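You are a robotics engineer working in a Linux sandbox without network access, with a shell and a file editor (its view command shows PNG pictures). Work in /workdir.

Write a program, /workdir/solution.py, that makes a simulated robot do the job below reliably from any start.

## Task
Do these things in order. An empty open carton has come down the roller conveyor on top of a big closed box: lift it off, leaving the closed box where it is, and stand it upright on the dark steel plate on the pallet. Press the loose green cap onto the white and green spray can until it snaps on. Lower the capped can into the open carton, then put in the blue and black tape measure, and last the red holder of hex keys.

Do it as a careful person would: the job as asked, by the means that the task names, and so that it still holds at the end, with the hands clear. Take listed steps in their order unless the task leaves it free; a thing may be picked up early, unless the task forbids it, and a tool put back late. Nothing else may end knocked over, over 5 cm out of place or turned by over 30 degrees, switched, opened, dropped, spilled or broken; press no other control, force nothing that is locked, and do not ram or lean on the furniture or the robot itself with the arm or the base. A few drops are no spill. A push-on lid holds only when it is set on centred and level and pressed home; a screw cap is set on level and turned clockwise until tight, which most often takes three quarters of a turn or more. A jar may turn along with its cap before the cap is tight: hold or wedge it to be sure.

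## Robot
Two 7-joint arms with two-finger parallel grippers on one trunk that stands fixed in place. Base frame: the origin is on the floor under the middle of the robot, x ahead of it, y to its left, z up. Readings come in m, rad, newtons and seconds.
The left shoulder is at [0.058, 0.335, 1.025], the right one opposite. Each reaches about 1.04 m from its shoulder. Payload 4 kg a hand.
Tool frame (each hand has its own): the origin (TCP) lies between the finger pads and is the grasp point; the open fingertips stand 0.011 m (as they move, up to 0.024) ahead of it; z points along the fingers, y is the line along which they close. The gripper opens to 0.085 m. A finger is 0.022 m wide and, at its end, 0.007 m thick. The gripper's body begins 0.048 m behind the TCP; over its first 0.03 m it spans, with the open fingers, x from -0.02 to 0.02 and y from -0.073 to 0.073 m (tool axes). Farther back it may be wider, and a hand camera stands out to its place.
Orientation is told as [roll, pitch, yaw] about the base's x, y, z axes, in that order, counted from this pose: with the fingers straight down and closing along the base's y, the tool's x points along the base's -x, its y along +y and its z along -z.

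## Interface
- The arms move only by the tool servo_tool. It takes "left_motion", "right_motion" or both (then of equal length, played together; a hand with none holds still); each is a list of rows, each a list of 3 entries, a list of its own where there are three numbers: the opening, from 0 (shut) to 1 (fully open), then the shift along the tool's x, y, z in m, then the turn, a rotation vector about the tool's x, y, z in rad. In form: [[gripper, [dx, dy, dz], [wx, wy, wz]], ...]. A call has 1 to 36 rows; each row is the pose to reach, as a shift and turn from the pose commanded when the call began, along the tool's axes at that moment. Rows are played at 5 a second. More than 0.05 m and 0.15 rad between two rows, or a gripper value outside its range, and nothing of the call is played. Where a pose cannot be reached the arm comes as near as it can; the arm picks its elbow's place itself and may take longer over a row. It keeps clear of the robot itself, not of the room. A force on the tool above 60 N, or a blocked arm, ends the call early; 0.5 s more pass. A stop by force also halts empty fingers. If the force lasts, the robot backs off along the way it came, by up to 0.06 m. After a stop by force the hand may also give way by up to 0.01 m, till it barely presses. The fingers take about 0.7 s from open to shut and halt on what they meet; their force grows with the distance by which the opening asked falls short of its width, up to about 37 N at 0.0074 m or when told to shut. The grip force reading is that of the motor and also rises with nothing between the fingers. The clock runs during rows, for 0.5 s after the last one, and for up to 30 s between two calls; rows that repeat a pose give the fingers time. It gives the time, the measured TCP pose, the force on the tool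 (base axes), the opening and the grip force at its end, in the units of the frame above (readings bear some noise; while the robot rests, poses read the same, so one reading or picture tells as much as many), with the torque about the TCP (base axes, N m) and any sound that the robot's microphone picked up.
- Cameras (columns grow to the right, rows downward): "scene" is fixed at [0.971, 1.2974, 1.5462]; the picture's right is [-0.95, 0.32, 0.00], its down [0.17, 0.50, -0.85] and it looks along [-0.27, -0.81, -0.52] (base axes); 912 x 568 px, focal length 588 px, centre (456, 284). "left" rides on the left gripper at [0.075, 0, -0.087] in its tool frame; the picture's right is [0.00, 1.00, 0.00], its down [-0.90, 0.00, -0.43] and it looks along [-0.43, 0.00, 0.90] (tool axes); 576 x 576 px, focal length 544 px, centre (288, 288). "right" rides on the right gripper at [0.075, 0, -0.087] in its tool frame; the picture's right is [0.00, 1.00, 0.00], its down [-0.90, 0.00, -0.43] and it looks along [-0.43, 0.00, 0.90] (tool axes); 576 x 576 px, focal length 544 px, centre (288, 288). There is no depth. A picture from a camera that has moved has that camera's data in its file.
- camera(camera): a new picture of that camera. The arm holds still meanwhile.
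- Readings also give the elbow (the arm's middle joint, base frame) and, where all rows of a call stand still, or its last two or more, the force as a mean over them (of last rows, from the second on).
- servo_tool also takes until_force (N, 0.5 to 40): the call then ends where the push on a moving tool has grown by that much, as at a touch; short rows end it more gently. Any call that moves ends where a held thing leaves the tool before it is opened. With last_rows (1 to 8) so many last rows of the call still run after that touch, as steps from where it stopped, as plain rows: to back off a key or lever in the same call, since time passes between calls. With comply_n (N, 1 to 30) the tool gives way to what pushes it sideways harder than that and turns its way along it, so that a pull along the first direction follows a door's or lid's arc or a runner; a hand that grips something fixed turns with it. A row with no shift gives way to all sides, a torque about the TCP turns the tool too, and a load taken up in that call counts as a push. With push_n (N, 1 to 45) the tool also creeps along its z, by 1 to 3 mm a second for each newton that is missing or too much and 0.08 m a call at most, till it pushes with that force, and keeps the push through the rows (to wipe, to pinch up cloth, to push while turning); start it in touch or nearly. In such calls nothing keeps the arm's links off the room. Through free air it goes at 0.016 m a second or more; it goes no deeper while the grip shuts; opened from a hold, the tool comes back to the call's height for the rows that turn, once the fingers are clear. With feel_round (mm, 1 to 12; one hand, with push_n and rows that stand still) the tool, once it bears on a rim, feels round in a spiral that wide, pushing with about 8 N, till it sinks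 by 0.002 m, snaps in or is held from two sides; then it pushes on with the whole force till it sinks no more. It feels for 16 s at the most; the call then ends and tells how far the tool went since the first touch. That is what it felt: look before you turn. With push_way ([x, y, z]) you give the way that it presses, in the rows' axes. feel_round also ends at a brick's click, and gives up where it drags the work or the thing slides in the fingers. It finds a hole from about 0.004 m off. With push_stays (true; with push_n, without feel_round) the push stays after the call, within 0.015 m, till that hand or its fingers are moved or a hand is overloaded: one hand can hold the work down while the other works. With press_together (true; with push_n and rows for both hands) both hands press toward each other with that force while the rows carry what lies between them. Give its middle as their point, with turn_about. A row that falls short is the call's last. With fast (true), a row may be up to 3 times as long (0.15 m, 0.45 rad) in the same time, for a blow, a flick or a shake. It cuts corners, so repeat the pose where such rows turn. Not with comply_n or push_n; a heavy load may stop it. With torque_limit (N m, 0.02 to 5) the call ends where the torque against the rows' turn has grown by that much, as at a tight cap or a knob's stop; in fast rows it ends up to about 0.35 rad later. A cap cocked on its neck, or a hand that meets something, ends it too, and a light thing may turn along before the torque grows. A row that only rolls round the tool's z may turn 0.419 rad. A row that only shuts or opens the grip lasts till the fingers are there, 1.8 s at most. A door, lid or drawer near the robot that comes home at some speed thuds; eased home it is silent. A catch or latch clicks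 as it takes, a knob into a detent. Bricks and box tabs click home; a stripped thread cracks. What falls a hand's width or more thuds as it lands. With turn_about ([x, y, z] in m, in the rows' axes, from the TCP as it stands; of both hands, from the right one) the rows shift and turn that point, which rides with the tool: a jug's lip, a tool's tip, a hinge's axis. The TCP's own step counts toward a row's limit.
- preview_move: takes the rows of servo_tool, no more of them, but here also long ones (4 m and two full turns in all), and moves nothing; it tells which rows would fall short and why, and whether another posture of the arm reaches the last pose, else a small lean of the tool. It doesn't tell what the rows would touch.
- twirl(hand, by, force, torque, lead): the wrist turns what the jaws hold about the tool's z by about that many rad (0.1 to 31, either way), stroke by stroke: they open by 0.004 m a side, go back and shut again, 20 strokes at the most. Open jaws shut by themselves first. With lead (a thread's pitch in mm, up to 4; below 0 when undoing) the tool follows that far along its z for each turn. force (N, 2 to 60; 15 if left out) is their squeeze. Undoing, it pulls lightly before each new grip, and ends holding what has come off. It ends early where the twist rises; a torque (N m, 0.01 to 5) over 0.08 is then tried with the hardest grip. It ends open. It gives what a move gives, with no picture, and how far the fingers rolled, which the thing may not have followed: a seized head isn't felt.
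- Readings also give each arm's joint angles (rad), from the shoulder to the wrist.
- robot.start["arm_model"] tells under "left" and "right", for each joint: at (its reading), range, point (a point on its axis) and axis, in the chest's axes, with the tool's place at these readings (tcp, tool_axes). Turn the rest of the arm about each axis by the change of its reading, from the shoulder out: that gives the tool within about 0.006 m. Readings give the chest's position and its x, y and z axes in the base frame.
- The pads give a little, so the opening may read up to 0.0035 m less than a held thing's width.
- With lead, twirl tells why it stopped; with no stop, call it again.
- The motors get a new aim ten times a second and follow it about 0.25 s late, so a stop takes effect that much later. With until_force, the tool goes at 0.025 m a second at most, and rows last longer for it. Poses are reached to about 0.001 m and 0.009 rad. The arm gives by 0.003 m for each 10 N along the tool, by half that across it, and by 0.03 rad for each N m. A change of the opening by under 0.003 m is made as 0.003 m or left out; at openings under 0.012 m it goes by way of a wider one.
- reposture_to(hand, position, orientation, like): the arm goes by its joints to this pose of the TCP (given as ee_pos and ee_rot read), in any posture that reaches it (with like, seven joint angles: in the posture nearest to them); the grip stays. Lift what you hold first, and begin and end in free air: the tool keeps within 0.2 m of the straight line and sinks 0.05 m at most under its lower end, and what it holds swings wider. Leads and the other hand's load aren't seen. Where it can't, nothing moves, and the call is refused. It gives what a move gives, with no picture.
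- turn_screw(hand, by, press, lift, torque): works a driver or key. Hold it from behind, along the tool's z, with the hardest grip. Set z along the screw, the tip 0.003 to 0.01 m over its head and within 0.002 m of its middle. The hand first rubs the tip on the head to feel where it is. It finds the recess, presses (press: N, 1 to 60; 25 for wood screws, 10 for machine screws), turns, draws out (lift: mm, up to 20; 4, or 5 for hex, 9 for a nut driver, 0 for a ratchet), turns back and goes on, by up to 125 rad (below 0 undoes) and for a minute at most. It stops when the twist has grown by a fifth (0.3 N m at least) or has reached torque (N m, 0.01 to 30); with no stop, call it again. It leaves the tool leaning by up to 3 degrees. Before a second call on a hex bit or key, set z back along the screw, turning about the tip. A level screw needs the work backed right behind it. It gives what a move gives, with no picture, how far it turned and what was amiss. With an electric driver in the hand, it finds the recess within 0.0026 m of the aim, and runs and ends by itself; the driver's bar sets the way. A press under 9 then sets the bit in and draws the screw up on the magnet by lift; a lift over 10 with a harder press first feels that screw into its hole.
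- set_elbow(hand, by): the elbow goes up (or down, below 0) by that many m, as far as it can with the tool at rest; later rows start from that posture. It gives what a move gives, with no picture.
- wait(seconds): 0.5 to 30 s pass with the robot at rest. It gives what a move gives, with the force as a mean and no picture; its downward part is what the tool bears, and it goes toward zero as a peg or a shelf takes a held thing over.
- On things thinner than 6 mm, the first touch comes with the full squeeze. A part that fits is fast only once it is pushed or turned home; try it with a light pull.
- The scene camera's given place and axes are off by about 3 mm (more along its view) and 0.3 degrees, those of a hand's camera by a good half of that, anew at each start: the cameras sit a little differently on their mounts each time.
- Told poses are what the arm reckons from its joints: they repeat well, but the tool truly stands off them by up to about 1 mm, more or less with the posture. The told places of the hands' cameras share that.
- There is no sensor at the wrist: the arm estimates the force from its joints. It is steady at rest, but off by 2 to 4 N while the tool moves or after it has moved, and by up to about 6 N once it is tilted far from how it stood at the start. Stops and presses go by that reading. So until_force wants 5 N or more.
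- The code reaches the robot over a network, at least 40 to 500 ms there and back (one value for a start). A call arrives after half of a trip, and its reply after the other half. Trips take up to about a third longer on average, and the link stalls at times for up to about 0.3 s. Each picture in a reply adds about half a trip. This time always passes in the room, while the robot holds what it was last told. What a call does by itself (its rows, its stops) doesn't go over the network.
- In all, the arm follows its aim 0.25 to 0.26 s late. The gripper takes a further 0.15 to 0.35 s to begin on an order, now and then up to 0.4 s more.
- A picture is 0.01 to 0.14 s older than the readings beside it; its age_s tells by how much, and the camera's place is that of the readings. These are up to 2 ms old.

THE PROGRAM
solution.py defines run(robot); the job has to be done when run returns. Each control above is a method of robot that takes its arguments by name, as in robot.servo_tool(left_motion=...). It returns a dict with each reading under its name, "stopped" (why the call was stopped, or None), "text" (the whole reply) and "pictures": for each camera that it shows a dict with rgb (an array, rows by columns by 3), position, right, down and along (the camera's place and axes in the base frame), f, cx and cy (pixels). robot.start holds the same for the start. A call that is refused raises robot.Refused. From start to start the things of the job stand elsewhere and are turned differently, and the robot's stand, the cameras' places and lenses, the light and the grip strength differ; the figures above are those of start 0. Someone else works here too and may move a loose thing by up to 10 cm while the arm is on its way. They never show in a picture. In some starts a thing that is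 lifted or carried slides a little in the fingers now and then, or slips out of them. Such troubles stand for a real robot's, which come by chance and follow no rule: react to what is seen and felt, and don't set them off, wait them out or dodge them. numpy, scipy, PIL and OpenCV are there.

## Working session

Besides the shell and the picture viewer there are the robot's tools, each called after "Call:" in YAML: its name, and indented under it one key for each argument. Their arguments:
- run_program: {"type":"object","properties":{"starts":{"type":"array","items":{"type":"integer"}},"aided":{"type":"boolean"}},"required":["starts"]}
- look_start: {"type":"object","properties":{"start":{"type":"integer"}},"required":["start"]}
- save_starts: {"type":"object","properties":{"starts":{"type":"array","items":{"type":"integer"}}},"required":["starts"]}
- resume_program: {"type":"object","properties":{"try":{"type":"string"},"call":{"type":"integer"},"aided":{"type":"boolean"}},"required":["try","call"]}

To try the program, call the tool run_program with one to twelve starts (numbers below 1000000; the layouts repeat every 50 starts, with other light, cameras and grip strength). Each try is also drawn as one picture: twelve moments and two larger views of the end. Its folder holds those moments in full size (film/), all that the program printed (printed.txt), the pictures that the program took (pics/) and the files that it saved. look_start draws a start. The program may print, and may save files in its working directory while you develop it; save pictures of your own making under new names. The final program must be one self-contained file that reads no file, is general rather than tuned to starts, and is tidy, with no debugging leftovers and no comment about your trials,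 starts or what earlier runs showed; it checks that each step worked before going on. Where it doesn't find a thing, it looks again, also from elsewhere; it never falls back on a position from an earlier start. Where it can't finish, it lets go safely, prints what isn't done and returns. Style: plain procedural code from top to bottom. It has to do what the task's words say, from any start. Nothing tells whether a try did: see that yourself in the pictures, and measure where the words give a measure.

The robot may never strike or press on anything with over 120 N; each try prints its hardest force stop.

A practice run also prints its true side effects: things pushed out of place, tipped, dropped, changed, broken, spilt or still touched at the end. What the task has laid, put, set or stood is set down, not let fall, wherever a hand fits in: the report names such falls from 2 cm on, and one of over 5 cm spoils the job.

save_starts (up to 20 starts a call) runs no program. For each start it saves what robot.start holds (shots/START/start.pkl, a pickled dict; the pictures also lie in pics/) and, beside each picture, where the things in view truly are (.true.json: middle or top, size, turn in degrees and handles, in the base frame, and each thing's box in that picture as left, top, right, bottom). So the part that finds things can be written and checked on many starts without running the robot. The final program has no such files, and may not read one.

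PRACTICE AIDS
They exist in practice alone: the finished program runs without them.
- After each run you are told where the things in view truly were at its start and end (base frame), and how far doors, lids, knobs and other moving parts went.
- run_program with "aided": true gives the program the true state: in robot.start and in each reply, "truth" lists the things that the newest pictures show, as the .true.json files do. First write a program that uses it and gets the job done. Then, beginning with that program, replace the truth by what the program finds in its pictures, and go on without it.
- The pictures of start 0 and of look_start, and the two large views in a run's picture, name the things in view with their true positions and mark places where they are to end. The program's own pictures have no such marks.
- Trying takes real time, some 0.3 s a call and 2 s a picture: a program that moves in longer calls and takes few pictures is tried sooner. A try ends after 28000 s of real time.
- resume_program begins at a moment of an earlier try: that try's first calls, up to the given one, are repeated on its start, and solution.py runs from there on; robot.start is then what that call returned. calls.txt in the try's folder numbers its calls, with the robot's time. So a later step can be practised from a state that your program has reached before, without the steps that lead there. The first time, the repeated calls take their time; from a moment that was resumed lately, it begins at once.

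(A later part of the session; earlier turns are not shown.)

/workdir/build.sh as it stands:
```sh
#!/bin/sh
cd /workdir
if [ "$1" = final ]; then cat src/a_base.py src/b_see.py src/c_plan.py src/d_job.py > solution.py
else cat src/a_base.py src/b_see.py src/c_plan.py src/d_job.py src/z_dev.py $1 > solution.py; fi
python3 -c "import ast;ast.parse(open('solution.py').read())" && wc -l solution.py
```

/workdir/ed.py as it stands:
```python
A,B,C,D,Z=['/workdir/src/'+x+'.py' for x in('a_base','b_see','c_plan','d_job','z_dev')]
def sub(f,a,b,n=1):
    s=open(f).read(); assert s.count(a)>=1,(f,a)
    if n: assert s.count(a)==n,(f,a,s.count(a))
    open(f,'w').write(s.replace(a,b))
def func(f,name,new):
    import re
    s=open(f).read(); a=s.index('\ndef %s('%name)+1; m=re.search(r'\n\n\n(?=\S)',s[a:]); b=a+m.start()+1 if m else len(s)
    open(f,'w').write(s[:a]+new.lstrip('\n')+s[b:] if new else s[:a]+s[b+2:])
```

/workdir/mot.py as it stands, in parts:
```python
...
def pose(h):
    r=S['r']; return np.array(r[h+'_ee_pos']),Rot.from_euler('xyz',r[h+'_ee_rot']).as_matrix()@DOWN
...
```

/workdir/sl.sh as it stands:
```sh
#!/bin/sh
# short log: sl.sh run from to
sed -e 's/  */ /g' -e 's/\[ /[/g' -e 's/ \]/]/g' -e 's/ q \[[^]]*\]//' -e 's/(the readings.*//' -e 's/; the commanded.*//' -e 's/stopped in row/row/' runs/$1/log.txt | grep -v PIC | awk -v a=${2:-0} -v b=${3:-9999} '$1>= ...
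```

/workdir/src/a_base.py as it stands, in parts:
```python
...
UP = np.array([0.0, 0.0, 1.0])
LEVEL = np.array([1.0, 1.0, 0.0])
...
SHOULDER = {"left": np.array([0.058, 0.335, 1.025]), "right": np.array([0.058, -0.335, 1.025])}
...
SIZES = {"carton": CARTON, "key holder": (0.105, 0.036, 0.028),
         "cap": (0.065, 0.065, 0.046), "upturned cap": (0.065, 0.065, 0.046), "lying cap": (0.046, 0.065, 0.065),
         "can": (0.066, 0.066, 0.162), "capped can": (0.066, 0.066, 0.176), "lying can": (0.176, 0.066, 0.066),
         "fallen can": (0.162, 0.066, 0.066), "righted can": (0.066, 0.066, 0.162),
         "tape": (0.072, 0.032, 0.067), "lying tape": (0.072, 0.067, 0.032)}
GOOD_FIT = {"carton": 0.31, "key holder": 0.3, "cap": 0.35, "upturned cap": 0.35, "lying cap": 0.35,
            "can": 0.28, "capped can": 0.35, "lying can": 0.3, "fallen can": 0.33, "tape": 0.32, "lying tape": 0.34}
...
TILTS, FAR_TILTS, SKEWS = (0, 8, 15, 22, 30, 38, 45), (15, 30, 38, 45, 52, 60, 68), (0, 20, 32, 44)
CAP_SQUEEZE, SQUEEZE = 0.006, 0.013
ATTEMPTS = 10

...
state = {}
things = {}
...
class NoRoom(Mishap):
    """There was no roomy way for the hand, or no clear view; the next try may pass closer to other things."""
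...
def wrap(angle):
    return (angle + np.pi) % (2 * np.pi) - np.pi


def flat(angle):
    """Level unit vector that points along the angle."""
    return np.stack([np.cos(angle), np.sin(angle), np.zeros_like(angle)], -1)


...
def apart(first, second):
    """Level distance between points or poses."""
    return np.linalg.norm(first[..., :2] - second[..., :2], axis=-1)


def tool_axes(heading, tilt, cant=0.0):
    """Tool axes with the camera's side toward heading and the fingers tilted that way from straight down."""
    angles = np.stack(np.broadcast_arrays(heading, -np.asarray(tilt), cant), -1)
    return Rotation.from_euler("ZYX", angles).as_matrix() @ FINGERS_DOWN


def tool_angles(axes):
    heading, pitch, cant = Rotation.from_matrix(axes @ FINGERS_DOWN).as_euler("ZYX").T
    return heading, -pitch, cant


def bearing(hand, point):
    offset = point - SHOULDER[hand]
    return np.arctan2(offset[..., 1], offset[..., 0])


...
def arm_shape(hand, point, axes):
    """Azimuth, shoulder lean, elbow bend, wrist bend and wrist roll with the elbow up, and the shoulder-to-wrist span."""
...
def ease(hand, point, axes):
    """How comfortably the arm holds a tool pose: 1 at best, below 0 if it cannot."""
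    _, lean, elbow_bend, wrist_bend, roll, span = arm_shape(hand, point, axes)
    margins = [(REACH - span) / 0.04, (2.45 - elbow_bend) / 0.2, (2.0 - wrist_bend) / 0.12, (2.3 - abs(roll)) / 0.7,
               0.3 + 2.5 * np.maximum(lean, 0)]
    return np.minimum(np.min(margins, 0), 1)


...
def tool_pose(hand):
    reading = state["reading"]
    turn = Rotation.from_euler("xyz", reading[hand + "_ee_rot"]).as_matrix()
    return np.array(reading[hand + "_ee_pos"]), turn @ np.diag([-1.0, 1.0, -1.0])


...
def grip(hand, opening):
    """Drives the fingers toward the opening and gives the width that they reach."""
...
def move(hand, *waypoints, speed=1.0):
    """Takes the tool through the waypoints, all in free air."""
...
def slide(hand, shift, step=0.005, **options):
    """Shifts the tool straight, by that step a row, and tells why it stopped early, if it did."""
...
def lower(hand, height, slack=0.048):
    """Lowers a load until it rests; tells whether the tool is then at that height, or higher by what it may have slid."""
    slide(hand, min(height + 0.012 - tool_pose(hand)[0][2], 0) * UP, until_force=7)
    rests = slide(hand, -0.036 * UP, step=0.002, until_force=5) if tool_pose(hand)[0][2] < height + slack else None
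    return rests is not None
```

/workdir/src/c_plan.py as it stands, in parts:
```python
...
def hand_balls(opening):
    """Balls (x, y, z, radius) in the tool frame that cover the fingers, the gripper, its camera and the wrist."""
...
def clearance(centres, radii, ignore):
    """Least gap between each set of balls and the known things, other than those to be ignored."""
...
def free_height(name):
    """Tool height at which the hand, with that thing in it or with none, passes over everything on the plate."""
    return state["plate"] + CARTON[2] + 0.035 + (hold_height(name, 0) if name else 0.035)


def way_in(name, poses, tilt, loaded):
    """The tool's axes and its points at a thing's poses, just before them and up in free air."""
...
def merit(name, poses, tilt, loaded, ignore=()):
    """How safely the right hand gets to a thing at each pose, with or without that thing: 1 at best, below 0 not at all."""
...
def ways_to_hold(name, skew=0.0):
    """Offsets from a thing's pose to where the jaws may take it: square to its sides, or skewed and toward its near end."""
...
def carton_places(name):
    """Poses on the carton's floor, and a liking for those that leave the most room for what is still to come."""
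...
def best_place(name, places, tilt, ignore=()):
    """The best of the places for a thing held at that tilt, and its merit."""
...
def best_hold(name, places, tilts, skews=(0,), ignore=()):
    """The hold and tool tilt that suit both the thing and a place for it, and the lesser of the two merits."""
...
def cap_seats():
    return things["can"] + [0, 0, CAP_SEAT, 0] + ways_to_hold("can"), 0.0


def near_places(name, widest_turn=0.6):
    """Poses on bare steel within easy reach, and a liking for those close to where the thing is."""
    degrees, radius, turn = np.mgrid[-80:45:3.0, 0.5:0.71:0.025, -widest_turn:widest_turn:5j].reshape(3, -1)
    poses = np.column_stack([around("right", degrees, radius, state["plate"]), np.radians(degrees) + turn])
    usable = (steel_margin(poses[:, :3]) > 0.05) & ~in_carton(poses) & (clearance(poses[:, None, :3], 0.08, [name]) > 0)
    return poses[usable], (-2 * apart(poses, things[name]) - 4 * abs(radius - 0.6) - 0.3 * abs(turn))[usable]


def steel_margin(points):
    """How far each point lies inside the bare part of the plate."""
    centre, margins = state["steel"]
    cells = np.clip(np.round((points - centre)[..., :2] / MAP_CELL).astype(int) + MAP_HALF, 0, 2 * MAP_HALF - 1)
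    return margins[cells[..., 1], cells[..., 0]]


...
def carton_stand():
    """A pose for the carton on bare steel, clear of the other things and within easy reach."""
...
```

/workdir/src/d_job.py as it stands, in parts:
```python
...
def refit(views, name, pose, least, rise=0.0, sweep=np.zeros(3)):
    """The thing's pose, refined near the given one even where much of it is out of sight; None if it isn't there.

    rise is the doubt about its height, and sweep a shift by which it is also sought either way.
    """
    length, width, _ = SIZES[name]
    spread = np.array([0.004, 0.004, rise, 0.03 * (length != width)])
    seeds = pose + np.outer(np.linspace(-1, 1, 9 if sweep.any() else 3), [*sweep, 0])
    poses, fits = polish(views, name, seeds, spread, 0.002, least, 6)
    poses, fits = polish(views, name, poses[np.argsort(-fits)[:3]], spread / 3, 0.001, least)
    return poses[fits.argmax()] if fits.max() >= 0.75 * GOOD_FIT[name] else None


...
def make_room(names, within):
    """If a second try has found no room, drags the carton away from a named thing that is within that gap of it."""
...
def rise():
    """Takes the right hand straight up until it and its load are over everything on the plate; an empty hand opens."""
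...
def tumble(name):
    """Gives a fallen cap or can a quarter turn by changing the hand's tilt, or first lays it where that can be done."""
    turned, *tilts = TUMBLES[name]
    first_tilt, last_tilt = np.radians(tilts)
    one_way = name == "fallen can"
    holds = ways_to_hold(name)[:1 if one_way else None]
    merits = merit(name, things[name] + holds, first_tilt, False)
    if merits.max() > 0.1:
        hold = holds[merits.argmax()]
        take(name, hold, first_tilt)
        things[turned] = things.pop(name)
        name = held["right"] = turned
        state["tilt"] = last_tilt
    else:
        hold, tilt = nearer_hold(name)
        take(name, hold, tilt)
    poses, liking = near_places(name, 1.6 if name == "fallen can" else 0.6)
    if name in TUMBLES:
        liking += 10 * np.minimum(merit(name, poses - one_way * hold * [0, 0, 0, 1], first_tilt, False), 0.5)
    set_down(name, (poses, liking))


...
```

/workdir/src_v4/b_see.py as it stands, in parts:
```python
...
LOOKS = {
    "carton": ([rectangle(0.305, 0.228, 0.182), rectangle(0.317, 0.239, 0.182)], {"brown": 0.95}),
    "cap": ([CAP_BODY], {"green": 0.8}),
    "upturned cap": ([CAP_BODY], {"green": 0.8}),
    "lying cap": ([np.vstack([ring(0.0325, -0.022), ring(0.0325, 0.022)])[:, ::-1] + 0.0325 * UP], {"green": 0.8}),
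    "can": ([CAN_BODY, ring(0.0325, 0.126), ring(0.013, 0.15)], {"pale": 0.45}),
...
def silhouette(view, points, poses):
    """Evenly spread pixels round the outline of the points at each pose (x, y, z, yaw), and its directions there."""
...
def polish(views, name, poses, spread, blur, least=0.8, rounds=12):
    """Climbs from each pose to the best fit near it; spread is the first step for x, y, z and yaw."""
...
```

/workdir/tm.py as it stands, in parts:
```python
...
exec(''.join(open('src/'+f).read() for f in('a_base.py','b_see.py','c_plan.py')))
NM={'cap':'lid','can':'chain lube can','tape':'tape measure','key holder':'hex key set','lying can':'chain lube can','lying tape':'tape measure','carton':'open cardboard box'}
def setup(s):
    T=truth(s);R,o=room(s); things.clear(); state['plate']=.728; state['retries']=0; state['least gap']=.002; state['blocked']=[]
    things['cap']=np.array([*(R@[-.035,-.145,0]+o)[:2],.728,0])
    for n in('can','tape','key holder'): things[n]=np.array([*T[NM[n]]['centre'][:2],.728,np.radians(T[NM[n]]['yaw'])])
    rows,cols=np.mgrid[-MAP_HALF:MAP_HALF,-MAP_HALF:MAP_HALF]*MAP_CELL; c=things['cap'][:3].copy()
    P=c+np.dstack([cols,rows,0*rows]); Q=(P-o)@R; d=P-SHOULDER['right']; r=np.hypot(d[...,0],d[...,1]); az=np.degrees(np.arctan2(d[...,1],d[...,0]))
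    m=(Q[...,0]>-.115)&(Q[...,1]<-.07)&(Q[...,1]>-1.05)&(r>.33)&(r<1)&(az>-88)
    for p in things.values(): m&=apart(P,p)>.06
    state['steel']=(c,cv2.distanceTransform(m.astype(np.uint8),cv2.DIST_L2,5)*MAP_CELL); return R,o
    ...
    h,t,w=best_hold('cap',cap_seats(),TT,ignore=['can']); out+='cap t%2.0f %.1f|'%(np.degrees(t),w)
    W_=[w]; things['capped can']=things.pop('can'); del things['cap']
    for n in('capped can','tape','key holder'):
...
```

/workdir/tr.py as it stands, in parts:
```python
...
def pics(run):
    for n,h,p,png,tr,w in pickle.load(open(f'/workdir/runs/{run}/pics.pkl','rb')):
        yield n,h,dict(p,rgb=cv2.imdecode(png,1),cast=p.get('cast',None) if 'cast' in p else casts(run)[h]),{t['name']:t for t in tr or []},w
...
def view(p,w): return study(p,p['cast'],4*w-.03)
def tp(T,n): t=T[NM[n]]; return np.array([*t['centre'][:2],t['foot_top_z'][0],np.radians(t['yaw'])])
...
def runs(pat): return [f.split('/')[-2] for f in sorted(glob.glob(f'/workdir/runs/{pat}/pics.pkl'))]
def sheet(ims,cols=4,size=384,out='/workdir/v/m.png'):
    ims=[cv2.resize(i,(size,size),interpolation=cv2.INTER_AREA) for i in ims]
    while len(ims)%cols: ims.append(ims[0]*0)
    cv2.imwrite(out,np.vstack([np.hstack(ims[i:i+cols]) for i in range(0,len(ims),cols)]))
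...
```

```bash
cd /workdir && cat > t23.py <<'E'
from tr import *
import multiprocessing as mp, re
cv2.setNumThreads(1)
def job(run):
    P=[x for x in pics(run) if x[1]=='left'][:3]
    if len(P)<3 or P[2][2]['position'][2]>1.3 or 'open cardboard box' not in P[0][3]: return []
    V=[view(p,w) for n,h,p,T,w in P]; t=tp(P[0][3],'carton')
    L=open(f'runs/{run}/log.txt').read(); m=re.search(r'refit carton \S+ \[(.*?)\]',L); q=np.array(m[1].split(),float); out=[*(q-t)[:3]]
    for vs in (V,V[1:],V[::2]):
        seeds=q+np.outer(np.linspace(-.02,.02,9),[0,0,1,0]); s=q[:3]+.18*UP-V[1]['position']; seeds[:,:2]+=(seeds[:,2:3]-q[2])*s[:2]/s[2]
        a,f=polish(vs,'carton',seeds,[.004,.004,.004,.02],.002,.12,6); a,f=polish(vs,'carton',a[np.argsort(-f)[:3]],[.0013,.0013,.0015,.01],.001,.12)
        out+=[*(a[f.argmax()]-t)[:3]]
    return [(run,*np.array(out)*1000)]
with mp.Pool() as P: R=sum(P.map(job,sum([runs(a) for a in sys.argv[1:]],[])),[])
A=np.array([r[1:] for r in R]); np.set_printoptions(precision=1,suppress=True,linewidth=150)
print(len(A)); print(np.percentile(A,[0,5,25,50,75,95,100],axis=0))
E
python3 t23.py '027*' '028*' '029*' '034*' '036*' '037*'
python3 - <<'E'
import re,glob,numpy as np
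o=[]
for f in sorted(glob.glob('/workdir/runs/0[23]*/log.txt'))[-75:]:
    L=open(f).read().split('STEP cap_can')[0].splitlines()
    z=[float(re.search(r'\[(.*?)\]',l)[1].split()[2]) for l in L if 'servo r 18' in l and 'force on the tool changed' in l]
    if z: o.append(round((.908-z[0])*1000))
print(sorted(o))
E
```

```text
47
[[ -2.   -6.  -18.    2.4  -6.8 -13.6   4.2  -6.8 -13.4   2.9  -6.7 -15.6]
 [  3.   -3.7 -16.4   2.7  -6.1  -9.7   4.3  -4.8 -11.5   3.8  -6.  -13.1]
 [  5.   -2.   -5.    5.8  -2.8  -3.5   5.9  -2.2  -3.9   5.4  -3.9  -8. ]
 [  6.   -1.   -1.    7.   -0.8  -1.4   7.6  -0.5  -1.6   6.5  -2.2  -4.4]
 [  8.    1.    0.5   8.9   0.2   0.4   8.4   0.2   0.7   8.2  -0.7  -0.5]
 [ 10.7   3.    3.   11.5   1.8   2.5  11.1   2.8   2.1  11.    1.5   2.3]
 [ 14.   11.    4.   12.5   4.2   5.3  13.2   3.5   2.3  12.7   3.    6.1]]
[-11, -7, -3, 8, 9, 11, 12, 12, 14, 14, 14, 15, 15, 15, 16, 16, 17, 18, 18, 18, 18, 20, 20, 21, 22, 22, 22, 23, 24, 24, 25, 25, 25, 26, 26, 27, 27, 27, 28, 28, 28, 28, 28, 29, 29, 30, 30, 30, 31, 32, 32, 32, 32, 33, 33, 34, 34, 34, 35, 35, 35, 35, 36, 37, 40, 40, 40, 41, 148, 150]
```

```bash
cd /workdir && cat > t24.py <<'E'
from tr import *
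import re
ims=[]
for run in sys.argv[1:]:
    P=[x for x in pics(run) if x[1]=='left'][:3]; V=[view(p,w) for n,h,p,T,w in P]; t=tp(P[0][3],'carton')
    L=open(f'runs/{run}/log.txt').read(); q=np.array(re.search(r'refit carton \S+ \[(.*?)\]',L)[1].split(),float)
    for v in V[1:]:
        im=cv2.resize(v['rgb'][:,:,::-1],None,fx=1.3,fy=1.3)
        for pose,col in((q,(0,0,255)),(t+[.006,0,0,0],(0,255,0))):
            for o in LOOKS['carton'][0]:
                for p in silhouette(v,o,pose[None])[0][0]*1.3:
                    if abs(p)<3000: cv2.circle(im,(int(p.real),int(p.imag)),1,col,-1)
        ims.append(im)
sheet(ims,2,748)
E
python3 t24.py 037_start62 037_start68
```

```text
(no output)
```

View /workdir/v/m.png

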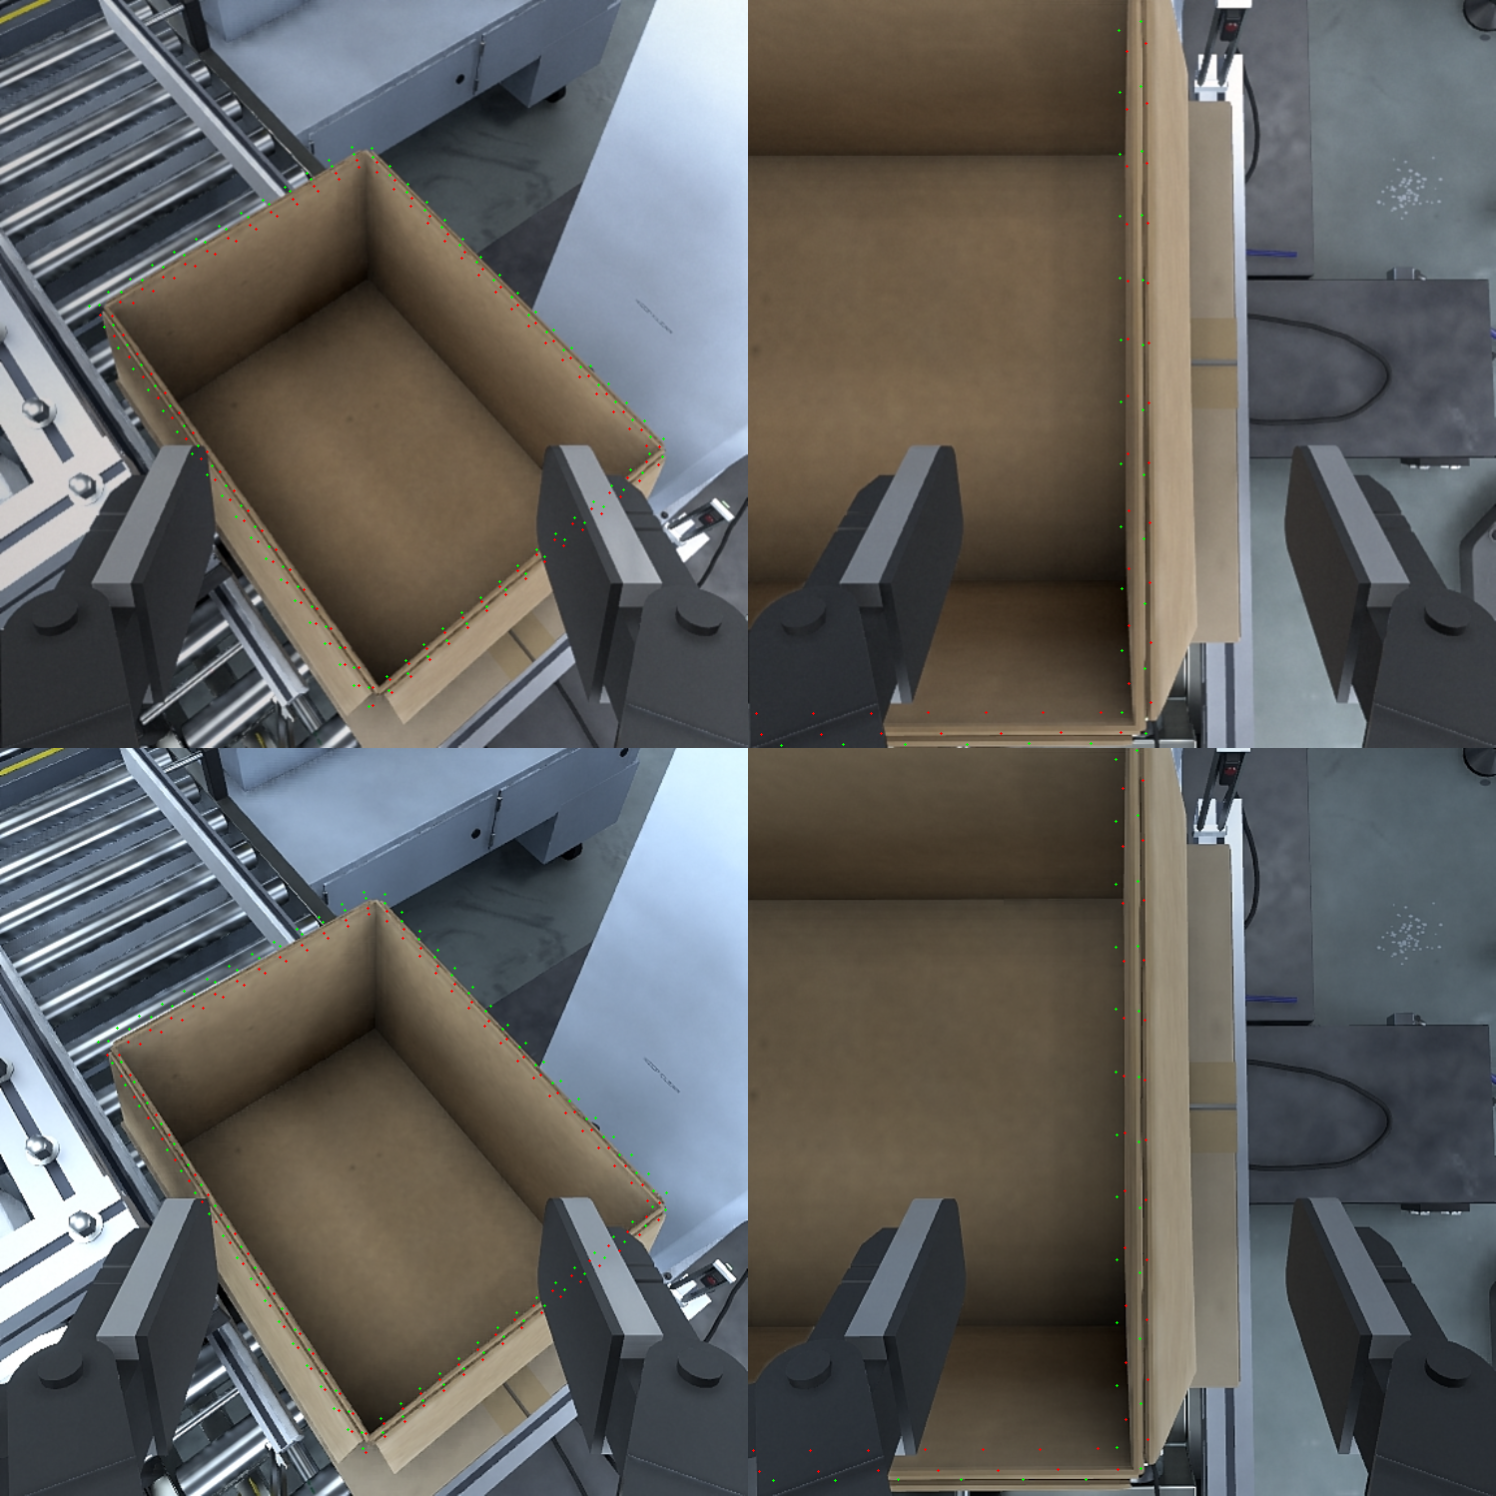

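```bash
cd /workdir && python3 - <<'E'
from ed import *
sub(A,'slide(hand, -0.036 * UP, step=0.002, until_force=5)','slide(hand, -0.066 * UP, step=0.002, until_force=5)')
sub(D,'0.75 * GOOD_FIT[name]','0.88 * GOOD_FIT[name]')
E
cat > t25.py <<'E'
from tm import *
import multiprocessing as mp
def job(s):
    rng=np.random.default_rng(s); out=[]
    R,o=setup(s); things['carton']=carton_stand(); base={k:v.copy() for k,v in things.items()}; state['least gap']=-.002
    for n in ('cap','can','capped can','tape','key holder'):
        for k in range(4):
            things.clear(); things.update({a:b.copy() for a,b in base.items()})
            if n not in('cap','can'):
                things['capped can']=things.pop('can'); del things['cap']
                for m in ['capped can','tape'][:['capped can','tape','key holder'].index(n)]: things[m]=best_place(m,carton_places(m),0.)[0]
            things[n][:3]+=rng.uniform(.05,.1)*flat(rng.uniform(0,6.28)); q=(things[n][:3]-o)@R
            if q[0]<-.07 or q[1]>-.1 or clearance(things[n][None,None,:3],SIZES[n][0]/2,[n])[0]<.01: continue
            if n in('cap','can'): w=best_hold('cap',cap_seats(),TILTS,ignore=['can'])[2]
            else:
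                w=best_hold(n,carton_places(n),TILTS)[2]
                if w<=0: w=best_hold(n,near_places(n),TILTS[:2]+FAR_TILTS,SKEWS)[2]
            out.append((s,n,round(w,2),round(apart(things[n],SHOULDER['right']),2),round(clearance(things[n][None,None,:3],SIZES[n][1]/2,[n])[0],3),round(np.degrees(wrap(2*(things[n][3]-bearing('right',things[n][:3]))))/2)))
    return out
with mp.Pool() as P: R=sum(P.map(job,range(50)),[])
print(len(R)); [print(*r) for r in R if r[2]<=.05]
E
timeout 570 python3 t25.py
```

```text
688
32 tape -1 1.03 0.175 8
32 tape -1 1.02 0.126 5
34 key holder -1 1.01 0.2 64
40 can -0.41 0.95 0.083 81
40 can -1.04 0.98 0.113 82
```

```bash
cd /workdir && cat > t26.py <<'E'
from tm import *
setup(15); things.clear(); things['carton']=np.array([.705,-.485,.728,1.56]); n='key holder'; things[n]=np.array([.933,-.174,.728,1.566])
np.set_printoptions(precision=2,suppress=True,linewidth=150)
for tilt in np.radians([30,45,52,60,68]):
    for skew in np.radians([32,44,52]):
        poses=things[n]+ways_to_hold(n,skew); axes,goal,ready,above=way_in(n,poses,tilt,False)
        i=np.argmin(arm_shape('right',goal,axes)[5])
        print(round(np.degrees(tilt)),round(np.degrees(skew)),merit(n,poses,tilt,False).round(2),np.array([x[i] for x in arm_shape('right',goal,axes)]).round(3))
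E
python3 t26.py
```

```text
30 32 [-6.21 -1.74 -3.25 -7.71] [0.01 1.56 0.03 1.28 0.99 0.79]
30 44 [-7.01 -1.11 -2.52 -8.31] [0.03 1.56 0.03 1.18 0.76 0.77]
30 52 [-7.46 -0.76 -2.06 -8.62] [0.05 1.56 0.03 1.13 0.61 0.75]
45 32 [-7.3  -3.23 -3.06 -9.24] [-0.06  1.62  0.03  1.16  1.06  0.76]
45 44 [ -8.37  -3.5   -2.   -10.03] [-0.03  1.49  0.34  0.86  0.82  0.72]
45 52 [ -8.98  -2.75  -1.33 -10.43] [0.   1.39 0.59 0.65 0.66 0.7 ]
52 32 [-7.78 -3.87 -3.05 -9.89] [-0.09  1.66  0.03  1.12  1.09  0.75]
52 44 [ -8.95  -3.87  -1.87 -10.74] [-0.05  1.46  0.53  0.76  0.85  0.71]
52 52 [ -9.62  -3.86  -1.11 -11.17] [-0.02  1.37  0.74  0.57  0.68  0.69]
60 32 [ -8.3   -3.87  -3.12 -10.56] [-0.11  1.71  0.03  1.1   1.12  0.74]
60 44 [ -9.57  -3.87  -1.81 -11.47] [-0.08  1.47  0.63  0.75  0.88  0.7 ]
60 52 [-10.29  -3.86  -0.97 -11.93] [-0.04  1.39  0.83  0.59  0.7   0.67]
68 32 [ -8.79  -3.87  -3.25 -11.15] [-0.14  1.76  0.03  1.1   1.14  0.74]
68 44 [-10.12  -3.87  -1.86 -12.1 ] [-0.1   1.51  0.67  0.81  0.9   0.69]
68 52 [-10.88  -3.86  -0.96 -12.59] [-0.06  1.43  0.88  0.7   0.72  0.67]
```

```bash
cd /workdir && python3 - <<'E'
from ed import *
sub(C,'''def steel_margin(points):''','''def rake_way(name):
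    """Tool axes and points that take the fingertips over a far thing, down behind it and back with it; None if there are none."""
    pose, height = things[name], SIZES[name][2]
    tilt, turn, beyond, lift = np.mgrid[0.35:1.11:0.15, -0.6:0.61:0.2, 0:0.1:0.005, 0.02:0.05:0.005].reshape(4, -1)
    heading = bearing("right", pose[:3]) + turn
    axes, pull = tool_axes(heading, tilt), -0.12 * flat(heading)
    behind = pose[:3] + beyond[:, None] * flat(heading) + lift[:, None] * UP
    over, end = behind + height * UP, behind + pull
    balls = hand_balls(RAKE_OPENING)
    offsets = balls[:, :3] @ axes.transpose(0, 2, 1)
    gaps = [clearance(behind[:, None] + offsets, balls[:, 3], []), clearance(end[:, None] + offsets, balls[:, 3], [name]),
            clearance((pose[:3] + pull)[:, None], SIZES[name][0] / 2, [name])]
    hook = height - 0.008 - (lift + 0.019 * axes[:, 2, 2])
    margins = np.min([ease("right", behind, axes) / 20, ease("right", over, axes) / 20, hook, np.min(gaps, 0) - 0.004], 0)
    best = np.argmax(np.where(margins > 0, np.minimum(margins, 0.006) - 0.005 * tilt - 0.005 * abs(turn), -np.inf))
    return (axes[best], over[best], behind[best], end[best]) if margins[best] > 0 else None


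def steel_margin(points):''')
sub(A,'CAP_SQUEEZE, SQUEEZE = 0.006, 0.013\n','CAP_SQUEEZE, SQUEEZE, RAKE_OPENING = 0.006, 0.013, 0.03\n')
func(D,'nearer_hold','''
def rake(name):
    """Draws a far thing nearer with the fingertips; tells whether there was a way to do so."""
    way = rake_way(name) if apart(things[name], SHOULDER["right"]) > 0.72 else None
    if way:
        axes, over, behind, end = way
        grip("right", RAKE_OPENING)
        move("right", (end * LEVEL + free_height(None) * UP, axes), (over, axes), speed=0.7)
        if not slide("right", behind - tool_pose("right")[0], until_force=8):
            slide("right", end - behind, step=0.004, until_force=15)
        slide("right", 0.015 * UP - 0.08 * (end - behind))
        rise()
    return way is not None


def nearer_hold(name):
    """The hold and tool tilt for bringing a thing to a free place within easy reach."""
    hold, tilt, worth = best_hold(name, near_places(name), TILTS[:2] + FAR_TILTS, SKEWS)
    if worth <= 0:
        if not rake(name):
            make_room([name], 0.09)
        raise NoRoom(f"The {name} is out of reach.")
    return hold, tilt
''')
E
cat > t26.py <<'E'
from tm import *
np.set_printoptions(precision=3,suppress=True,linewidth=150)
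for n in('key holder','lying can','lying cap','tape','lying tape'):
  for x in(.85,.9,.933,.96):
    setup(15); things.clear(); things['carton']=np.array([.705,-.485,.728,1.56]); things[n]=np.array([x,-.174,.728,1.566])
    w=rake_way(n); print(n,x,'%.2f'%best_hold(n,near_places(n),TILTS[:2]+FAR_TILTS,SKEWS)[2],w and (np.degrees(tool_angles(w[0])).round(),w[2]-things[n][:3]))
E
python3 t26.py;  python3 - <<'E'
from tr import *
print([n for n,*_ in pics('037_start65')][18:30])
E
sed -n 113,117p runs/037_start65/calls.txt
```

```text
key holder 0.85 -1.00 (array([11., 29., -0.]), array([0.049, 0.01 , 0.025]))
key holder 0.9 -1.00 (array([11., 46.,  0.]), array([0.064, 0.012, 0.025]))
key holder 0.933 -1.00 (array([10., 54.,  0.]), array([0.074, 0.014, 0.025]))
key holder 0.96 -1.00 (array([10., 54., -0.]), array([0.049, 0.009, 0.03 ]))
lying can 0.85 -1.00 (array([11., 37.,  0.]), array([0.093, 0.019, 0.045]))
lying can 0.9 -1.00 None
lying can 0.933 -1.00 None
lying can 0.96 -1.00 None
lying cap 0.85 -1.00 (array([11., 37.,  0.]), array([0.088, 0.018, 0.045]))
lying cap 0.9 -1.00 None
lying cap 0.933 -1.00 None
lying cap 0.96 -1.00 None
tape 0.85 0.90 (array([11., 37.,  0.]), array([0.078, 0.016, 0.045]))
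tape 0.9 -1.00 (array([11., 46.,  0.]), array([0.083, 0.016, 0.045]))
tape 0.933 -1.00 None
tape 0.96 -1.00 None
lying tape 0.85 0.99 (array([11., 37.,  0.]), array([0.073, 0.015, 0.03 ]))
lying tape 0.9 0.99 (array([11., 46.,  0.]), array([0.079, 0.015, 0.03 ]))
lying tape 0.933 0.99 (array([10., 54.,  0.]), array([0.079, 0.014, 0.03 ]))
lying tape 0.96 0.99 None
[90, 92, 105, 107, 109, 117, 119, 121, 123, 125, 127, 129]
113 247.4 s servo_tool
114 249.8 s servo_tool
115 251.1 s servo_tool
116 253.9 s reposture_to
117 254.1 s camera
```

```bash
cd /workdir && python3 - <<'E'
from ed import *
sub(C,'0:0.1:0.005, 0.02:0.05:0.005]','0.03:0.13:0.005, 0.02:0.07:0.005]')
E
python3 t26.py | grep -c None; python3 mkres.py 037_start65 119 'carton,capped can,tape,key holder' 'attempt(again,pack,"key holder")' >/dev/null && ./build.sh z_st.py
```

```text
4
1363 solution.py
```

Call:
resume_program:
  try: "runs/037_start65"
  call: 115
  aided: true

```text
start 65: the program ran to its end; ended at 370 s after 56 calls; force stops 0; side effects: none; picture: runs/038_start65/film.png
truly, at the start (base frame, m): open cardboard box middle [0.314, 0.89, 0.93], turned -90.0 degrees; steel plate top [1.09, -0.3, 0.728], turned -90.0 degrees; chain lube can middle [0.538, -0.158, 0.809], turned 70.0 degrees; tape measure middle [0.759, -0.108, 0.761], turned 0.0 degrees; hex key set middle [0.881, -0.15, 0.742], turned -91.0 degrees; cardboard box middle [0.317, 0.892, 0.695], turned -90.0 degrees
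truly, at the end (base frame, m): open cardboard box middle [0.705, -0.485, 0.818], turned 89.0 degrees; steel plate top [1.09, -0.3, 0.728], turned -90.0 degrees; chain lube can middle [0.644, -0.417, 0.815], turned 55.0 degrees; tape measure middle [0.746, -0.48, 0.767], turned 44.0 degrees; hex key set middle [0.666, -0.555, 0.748], turned 44.0 degrees; cardboard box middle [0.317, 0.892, 0.695], turned -90.0 degrees; lid middle [0.644, -0.417, 0.887], turned -135.0 degrees
resumed
The key holder is out of reach.
True
```

```bash
cd /workdir && ./sl.sh 038_start65 255 312 110 | grep -v "detect carton" | head -40; ./build.sh
```

```text
 258.7 #4 repos r 0 [0.799 -0.197 1.144] w0.0852/0 F [1. 2. -1.] 
 258.7 detect key holder 0.50 [0.932 -0.173 0.728 1.564] err [-1.4 -0.7 0.] yaw -0 tilt 0
 261.1 #6 repos r 0 [0.861 -0.186 0.986] w0.0852/0 F [1. 2. 0.] 
 261.1 detect key holder 0.46 [0.934 -0.173 0.728 1.567] err [0.5 -1.3 0.] yaw -0 tilt 0
 261.1 hold key holder None tilt 0 worth -1.00
 261.1 hold key holder None tilt 0 worth -1.00
 263.9 #8 servo r 1 [0.862 -0.186 0.986] w0.0305/0 F [1. 1. 0.] 
 267.7 #9 servo r 12 [1.001 -0.16 0.779] w0.0305/0 F [2. 3. -1.] 
 270.3 #10 servo r 6 [1.003 -0.161 0.755] w0.0305/0 F [2. 3. -1.] 
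 277.1 #11 servo r 31 [0.887 -0.182 0.759] w0.0305/0 F [5. 4. 4.] 
 278.6 #12 servo r 4 [0.895 -0.181 0.77] w0.0305/0 F [-1. 2. -2.] 
 280.6 #13 servo r 7 [0.895 -0.18 0.977] w0.0305/0 F [1. 2. -1.] 
 282.0 #14 servo r 1 [0.895 -0.181 0.978] w0.0847/0 F [2. 2. -1.] 
 282.0 MISHAP The key holder is out of reach.
 286.5 #15 repos r 0 [0.651 -0.475 1.245] w0.0847/0 F [3. 2. -1.] 
 289.8 #17 repos r 0 [0.8 -0.198 1.144] w0.0847/0 F [0. 3. -1.] 
 289.8 detect key holder 0.51 [0.855 -0.19 0.728 1.745] err [-0.4 -1.9 0.] yaw 0 tilt 0
 291.9 #19 repos r 0 [0.808 -0.198 0.993] w0.0847/0 F [0. 3. -0.] 
 291.9 detect key holder 0.48 [0.855 -0.19 0.728 1.748] err [-0.1 -2.2 0.] yaw 0 tilt 0
 291.9 hold key holder None tilt 0 worth -1.00
 291.9 hold key holder [-0.004 0.024 0. 3.91] tilt 45 worth 0.95
 294.8 #21 servo r 7 [0.808 -0.136 0.979] w0.0847/0 F [-1. -0. 0.] 
 294.8 refit key holder 0.56 [0.854 -0.188 0.728 1.748] err [-1. 0.5 0.] yaw 0 tilt 0
 296.8 #23 servo r 4 [0.806 -0.132 0.81] w0.0847/0 F [0. 0. -3.] 
 296.8 refit key holder 0.57 [0.854 -0.189 0.728 1.751] err [-0.8 -1. 0.] yaw 0 tilt 0
 298.1 #25 servo r 1 [0.808 -0.134 0.81] w0.0847/0 F [-0. 1. -2.] 
 301.8 #26 servo r 15 [0.849 -0.166 0.756] w0.0847/0 F [-1. 1. 1.] 
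 303.7 #27 servo r 1 [0.85 -0.166 0.758] w0.0360/28 F [1. 2. 1.] 
 304.9 #28 servo r 3 [0.849 -0.166 0.8] w0.0360/28 F [2. 1. -1.] 
 308.4 #29 servo r 14 [0.644 -0.199 0.802] w0.0360/27 F [2. 2. -2.] 
 310.4 #30 servo r 7 [0.644 -0.199 0.768] w0.0360/28 F [0. 3. -1.] 
1348 solution.py
```

Call:
run_program:
  starts: [62,73,74,75,76,77,78,79,80,81,82,83]
  aided: true

```text
start 62: the program ran to its end; ended at 269 s after 123 calls; force stops 0; side effects: none; picture: runs/039_start62/film.png
truly, at the start (base frame, m): open cardboard box middle [0.887, 0.443, 0.93], turned -135.0 degrees; steel plate top [0.594, -0.947, 0.728], turned -135.0 degrees; chain lube can middle [0.651, -0.524, 0.809], turned 103.0 degrees; tape measure middle [0.637, -0.361, 0.761], turned -90.0 degrees; hex key set middle [0.499, -0.658, 0.742], turned 106.0 degrees; cardboard box middle [0.89, 0.442, 0.695], turned -135.0 degrees
truly, at the end (base frame, m): open cardboard box middle [0.289, -0.826, 0.818], turned 109.0 degrees; steel plate top [0.594, -0.947, 0.728], turned -135.0 degrees; chain lube can middle [0.304, -0.737, 0.815], turned 92.0 degrees; tape measure middle [0.334, -0.852, 0.767], turned -116.0 degrees; hex key set middle [0.26, -0.822, 0.748], turned 109.0 degrees; cardboard box middle [0.89, 0.442, 0.695], turned -135.0 degrees; lid middle [0.304, -0.737, 0.887], turned -160.0 degrees
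All done.

start 73: the program ran to its end; ended at 320 s after 124 calls; force stops 0; side effects: none; picture: runs/039_start73/film.png
truly, at the start (base frame, m): open cardboard box middle [0.922, 0.478, 0.93], turned -135.0 degrees; steel plate top [0.63, -0.912, 0.728], turned -135.0 degrees; chain lube can middle [0.405, -0.508, 0.809], turned -43.0 degrees; tape measure middle [0.731, -0.509, 0.761], turned 171.0 degrees; hex key set middle [0.617, -0.508, 0.742], turned -128.0 degrees; cardboard box middle [0.926, 0.477, 0.695], turned -135.0 degrees
truly, at the end (base frame, m): open cardboard box middle [0.353, -0.784, 0.818], turned 170.0 degrees; steel plate top [0.63, -0.912, 0.728], turned -135.0 degrees; chain lube can middle [0.284, -0.731, 0.815], turned -68.0 degrees; tape measure middle [0.413, -0.776, 0.767], turned 124.0 degrees; hex key set middle [0.343, -0.808, 0.748], turned 169.0 degrees; cardboard box middle [0.926, 0.478, 0.695], turned -135.0 degrees; lid middle [0.284, -0.731, 0.887], turned 156.0 degrees
All done.

start 74: the program ran to its end; ended at 406 s after 168 calls; force stops 0; side effects: none; picture: runs/039_start74/film.png
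truly, at the start (base frame, m): open cardboard box middle [0.922, 0.478, 0.93], turned -135.0 degrees; steel plate top [0.629, -0.912, 0.728], turned -135.0 degrees; chain lube can middle [0.373, -0.505, 0.809], turned -7.0 degrees; tape measure middle [0.731, -0.521, 0.761], turned 50.0 degrees; hex key set middle [0.456, -0.624, 0.742], turned 45.0 degrees; cardboard box middle [0.926, 0.477, 0.695], turned -135.0 degrees
truly, at the end (base frame, m): open cardboard box middle [0.1, -0.86, 0.818], turned 47.0 degrees; steel plate top [0.629, -0.912, 0.728], turned -135.0 degrees; chain lube can middle [0.12, -0.765, 0.815], turned -65.0 degrees; tape measure middle [0.079, -0.979, 0.767], turned -88.0 degrees; hex key set middle [0.075, -0.861, 0.748], turned -89.0 degrees; cardboard box middle [0.926, 0.477, 0.695], turned -135.0 degrees; lid middle [0.12, -0.765, 0.887], turned 127.0 degrees
The tape slipped out of the right hand.
The tape did not come to rest where it should.
The tape did not come to rest where it should.
All done.

start 75: the program ran to its end; ended at 388 s after 196 calls; force stops 0; side effects: none; picture: runs/039_start75/film.png
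truly, at the start (base frame, m): open cardboard box middle [0.922, 0.478, 0.93], turned -135.0 degrees; steel plate top [0.629, -0.912, 0.728], turned -135.0 degrees; chain lube can middle [0.6, -0.462, 0.809], turned 38.0 degrees; tape measure middle [0.771, -0.487, 0.761], turned -54.0 degrees; hex key set middle [0.422, -0.431, 0.742], turned 93.0 degrees; cardboard box middle [0.926, 0.477, 0.695], turned -135.0 degrees
truly, at the end (base frame, m): open cardboard box middle [0.316, -0.818, 0.818], turned 88.0 degrees; steel plate top [0.629, -0.912, 0.728], turned -135.0 degrees; chain lube can middle [0.331, -0.877, 0.767], turned 44.0 degrees; tape measure middle [0.355, -0.775, 0.767], turned -136.0 degrees; hex key set middle [0.272, -0.735, 0.748], turned 133.0 degrees; cardboard box middle [0.926, 0.477, 0.695], turned -135.0 degrees
The capped can slipped out of the right hand.
The lying can is out of reach.
The fingers met something on their way to the lying can.
The tape slipped out of the right hand.
The tape slipped out of the right hand.
All done.

start 76: the program ran to its end; ended at 276 s after 124 calls; force stops 0; side effects: none; picture: runs/039_start76/film.png
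truly, at the start (base frame, m): open cardboard box middle [0.264, 0.99, 0.93], turned -90.0 degrees; steel plate top [1.04, -0.2, 0.728], turned -90.0 degrees; chain lube can middle [0.549, -0.042, 0.809], turned 112.0 degrees; tape measure middle [0.739, 0.075, 0.761], turned 48.0 degrees; hex key set middle [0.64, -0.083, 0.742], turned 78.0 degrees; cardboard box middle [0.267, 0.992, 0.695], turned -90.0 degrees
truly, at the end (base frame, m): open cardboard box middle [0.655, -0.441, 0.818], turned 89.0 degrees; steel plate top [1.04, -0.2, 0.728], turned -90.0 degrees; chain lube can middle [0.608, -0.529, 0.815], turned 37.0 degrees; tape measure middle [0.693, -0.386, 0.767], turned 0.0 degrees; hex key set middle [0.625, -0.429, 0.748], turned 89.0 degrees; cardboard box middle [0.267, 0.992, 0.695], turned -90.0 degrees; lid middle [0.608, -0.529, 0.887], turned -179.0 degrees
All done.

start 77: the program ran to its end; ended at 258 s after 125 calls; force stops 0; side effects: none; picture: runs/039_start77/film.png
truly, at the start (base frame, m): open cardboard box middle [0.922, 0.478, 0.93], turned -135.0 degrees; chain lube can middle [0.51, -0.375, 0.809], turned -48.0 degrees; tape measure middle [0.501, -0.487, 0.761], turned 41.0 degrees; hex key set middle [0.62, -0.42, 0.742], turned 142.0 degrees; cardboard box middle [0.926, 0.477, 0.695], turned -135.0 degrees
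truly, at the end (base frame, m): open cardboard box middle [0.354, -0.795, 0.818], turned 80.0 degrees; steel plate top [0.63, -0.912, 0.728], turned -135.0 degrees; chain lube can middle [0.32, -0.706, 0.815], turned -103.0 degrees; tape measure middle [0.317, -0.829, 0.767], turned -55.0 degrees; hex key set middle [0.38, -0.783, 0.748], turned 80.0 degrees; cardboard box middle [0.926, 0.477, 0.695], turned -135.0 degrees; lid middle [0.32, -0.706, 0.887], turned 158.0 degrees
All done.

start 78: the program ran to its end; ended at 267 s after 124 calls; force stops 0; side effects: none; picture: runs/039_start78/film.png
truly, at the start (base frame, m): open cardboard box middle [0.264, 0.99, 0.93], turned -90.0 degrees; steel plate top [1.04, -0.2, 0.728], turned -90.0 degrees; chain lube can middle [0.483, -0.052, 0.809], turned -104.0 degrees; tape measure middle [0.708, 0.175, 0.761], turned -167.0 degrees; hex key set middle [0.866, 0.025, 0.742], turned -143.0 degrees; cardboard box middle [0.267, 0.992, 0.695], turned -90.0 degrees
truly, at the end (base frame, m): open cardboard box middle [0.655, -0.428, 0.818], turned 89.0 degrees; chain lube can middle [0.61, -0.517, 0.815], turned -179.0 degrees; tape measure middle [0.707, -0.455, 0.767], turned 135.0 degrees; hex key set middle [0.705, -0.343, 0.748], turned -136.0 degrees; cardboard box middle [0.267, 0.992, 0.695], turned -90.0 degrees; lid middle [0.61, -0.517, 0.887], turned 180.0 degrees
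All done.

start 79: the program ran to its end; ended at 309 s after 123 calls; force stops 0; side effects: none; picture: runs/039_start79/film.png
truly, at the start (base frame, m): open cardboard box middle [0.922, 0.478, 0.93], turned -135.0 degrees; steel plate top [0.63, -0.912, 0.728], turned -135.0 degrees; chain lube can middle [0.7, -0.351, 0.809], turned -163.0 degrees; tape measure middle [0.621, -0.423, 0.761], turned -88.0 degrees; hex key set middle [0.793, -0.556, 0.742], turned -22.0 degrees; cardboard box middle [0.926, 0.477, 0.695], turned -135.0 degrees
truly, at the end (base frame, m): open cardboard box middle [0.354, -0.778, 0.818], turned 79.0 degrees; steel plate top [0.63, -0.912, 0.728], turned -135.0 degrees; chain lube can middle [0.32, -0.689, 0.815], turned 143.0 degrees; tape measure middle [0.318, -0.814, 0.767], turned -56.0 degrees; hex key set middle [0.392, -0.775, 0.748], turned 34.0 degrees; cardboard box middle [0.926, 0.477, 0.695], turned -135.0 degrees; lid middle [0.32, -0.689, 0.887], turned 156.0 degrees
All done.

start 80: the program ran to its end; ended at 294 s after 124 calls; force stops 0; side effects: none; picture: runs/039_start80/film.png
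truly, at the start (base frame, m): open cardboard box middle [0.922, 0.478, 0.93], turned -135.0 degrees; steel plate top [0.63, -0.912, 0.728], turned -135.0 degrees; chain lube can middle [0.4, -0.507, 0.809], turned 139.0 degrees; tape measure middle [0.596, -0.474, 0.761], turned 4.0 degrees; hex key set middle [0.499, -0.638, 0.742], turned -109.0 degrees; cardboard box middle [0.926, 0.477, 0.695], turned -135.0 degrees
truly, at the end (base frame, m): open cardboard box middle [0.286, -0.818, 0.818], turned 109.0 degrees; steel plate top [0.63, -0.912, 0.728], turned -135.0 degrees; chain lube can middle [0.296, -0.728, 0.815], turned 144.0 degrees; tape measure middle [0.332, -0.847, 0.767], turned -116.0 degrees; hex key set middle [0.257, -0.816, 0.748], turned -71.0 degrees; cardboard box middle [0.926, 0.477, 0.695], turned -135.0 degrees; lid middle [0.296, -0.728, 0.887], turned -174.0 degrees
All done.

start 81: the program ran to its end; ended at 282 s after 122 calls; force stops 0; side effects: none; picture: runs/039_start81/film.png
truly, at the start (base frame, m): open cardboard box middle [0.887, 0.443, 0.93], turned -135.0 degrees; steel plate top [0.594, -0.947, 0.728], turned -135.0 degrees; chain lube can middle [0.581, -0.445, 0.809], turned 81.0 degrees; tape measure middle [0.708, -0.515, 0.761], turned -165.0 degrees; hex key set middle [0.401, -0.445, 0.742], turned 114.0 degrees; cardboard box middle [0.89, 0.442, 0.695], turned -135.0 degrees
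truly, at the end (base frame, m): open cardboard box middle [0.353, -0.807, 0.818], turned 79.0 degrees; steel plate top [0.594, -0.947, 0.728], turned -135.0 degrees; chain lube can middle [0.32, -0.717, 0.815], turned 40.0 degrees; tape measure middle [0.328, -0.857, 0.767], turned 125.0 degrees; hex key set middle [0.38, -0.79, 0.748], turned 79.0 degrees; cardboard box middle [0.89, 0.442, 0.695], turned -135.0 degrees; lid middle [0.32, -0.717, 0.887], turned 164.0 degrees
All done.

start 82: the program ran to its end; ended at 399 s after 181 calls; force stops 0; side effects: none; picture: runs/039_start82/film.png
truly, at the start (base frame, m): open cardboard box middle [0.314, 0.89, 0.93], turned -90.0 degrees; steel plate top [1.09, -0.3, 0.728], turned -90.0 degrees; chain lube can middle [0.636, -0.194, 0.809], turned -93.0 degrees; tape measure middle [0.919, 0.093, 0.761], turned -149.0 degrees; hex key set middle [0.808, 0.136, 0.742], turned 69.0 degrees; cardboard box middle [0.317, 0.892, 0.695], turned -90.0 degrees
truly, at the end (base frame, m): open cardboard box middle [0.697, -0.514, 0.818], turned 89.0 degrees; steel plate top [1.09, -0.3, 0.728], turned -90.0 degrees; chain lube can middle [0.637, -0.448, 0.815], turned -110.0 degrees; tape measure middle [0.713, -0.529, 0.767], turned 134.0 degrees; hex key set middle [0.655, -0.574, 0.748], turned -2.0 degrees; cardboard box middle [0.317, 0.892, 0.695], turned -90.0 degrees; lid middle [0.637, -0.448, 0.887], turned -145.0 degrees
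The key holder slipped out of the right hand.
All done.

start 83: the program ran to its end; ended at 281 s after 124 calls; force stops 0; side effects: none; picture: runs/039_start83/film.png
truly, at the start (base frame, m): open cardboard box middle [0.264, 0.99, 0.93], turned -90.0 degrees; steel plate top [1.04, -0.2, 0.728], turned -90.0 degrees; chain lube can middle [0.704, -0.087, 0.809], turned 88.0 degrees; tape measure middle [0.693, 0.054, 0.761], turned 16.0 degrees; hex key set middle [0.497, -0.067, 0.742], turned 24.0 degrees; cardboard box middle [0.267, 0.992, 0.695], turned -90.0 degrees
truly, at the end (base frame, m): open cardboard box middle [0.653, -0.422, 0.818], turned 89.0 degrees; steel plate top [1.04, -0.2, 0.728], turned -90.0 degrees; chain lube can middle [0.591, -0.359, 0.815], turned 73.0 degrees; tape measure middle [0.629, -0.482, 0.767], turned -46.0 degrees; hex key set middle [0.676, -0.428, 0.748], turned -91.0 degrees; cardboard box middle [0.267, 0.992, 0.695], turned -90.0 degrees; lid middle [0.591, -0.359, 0.887], turned -141.0 degrees
All done.
```

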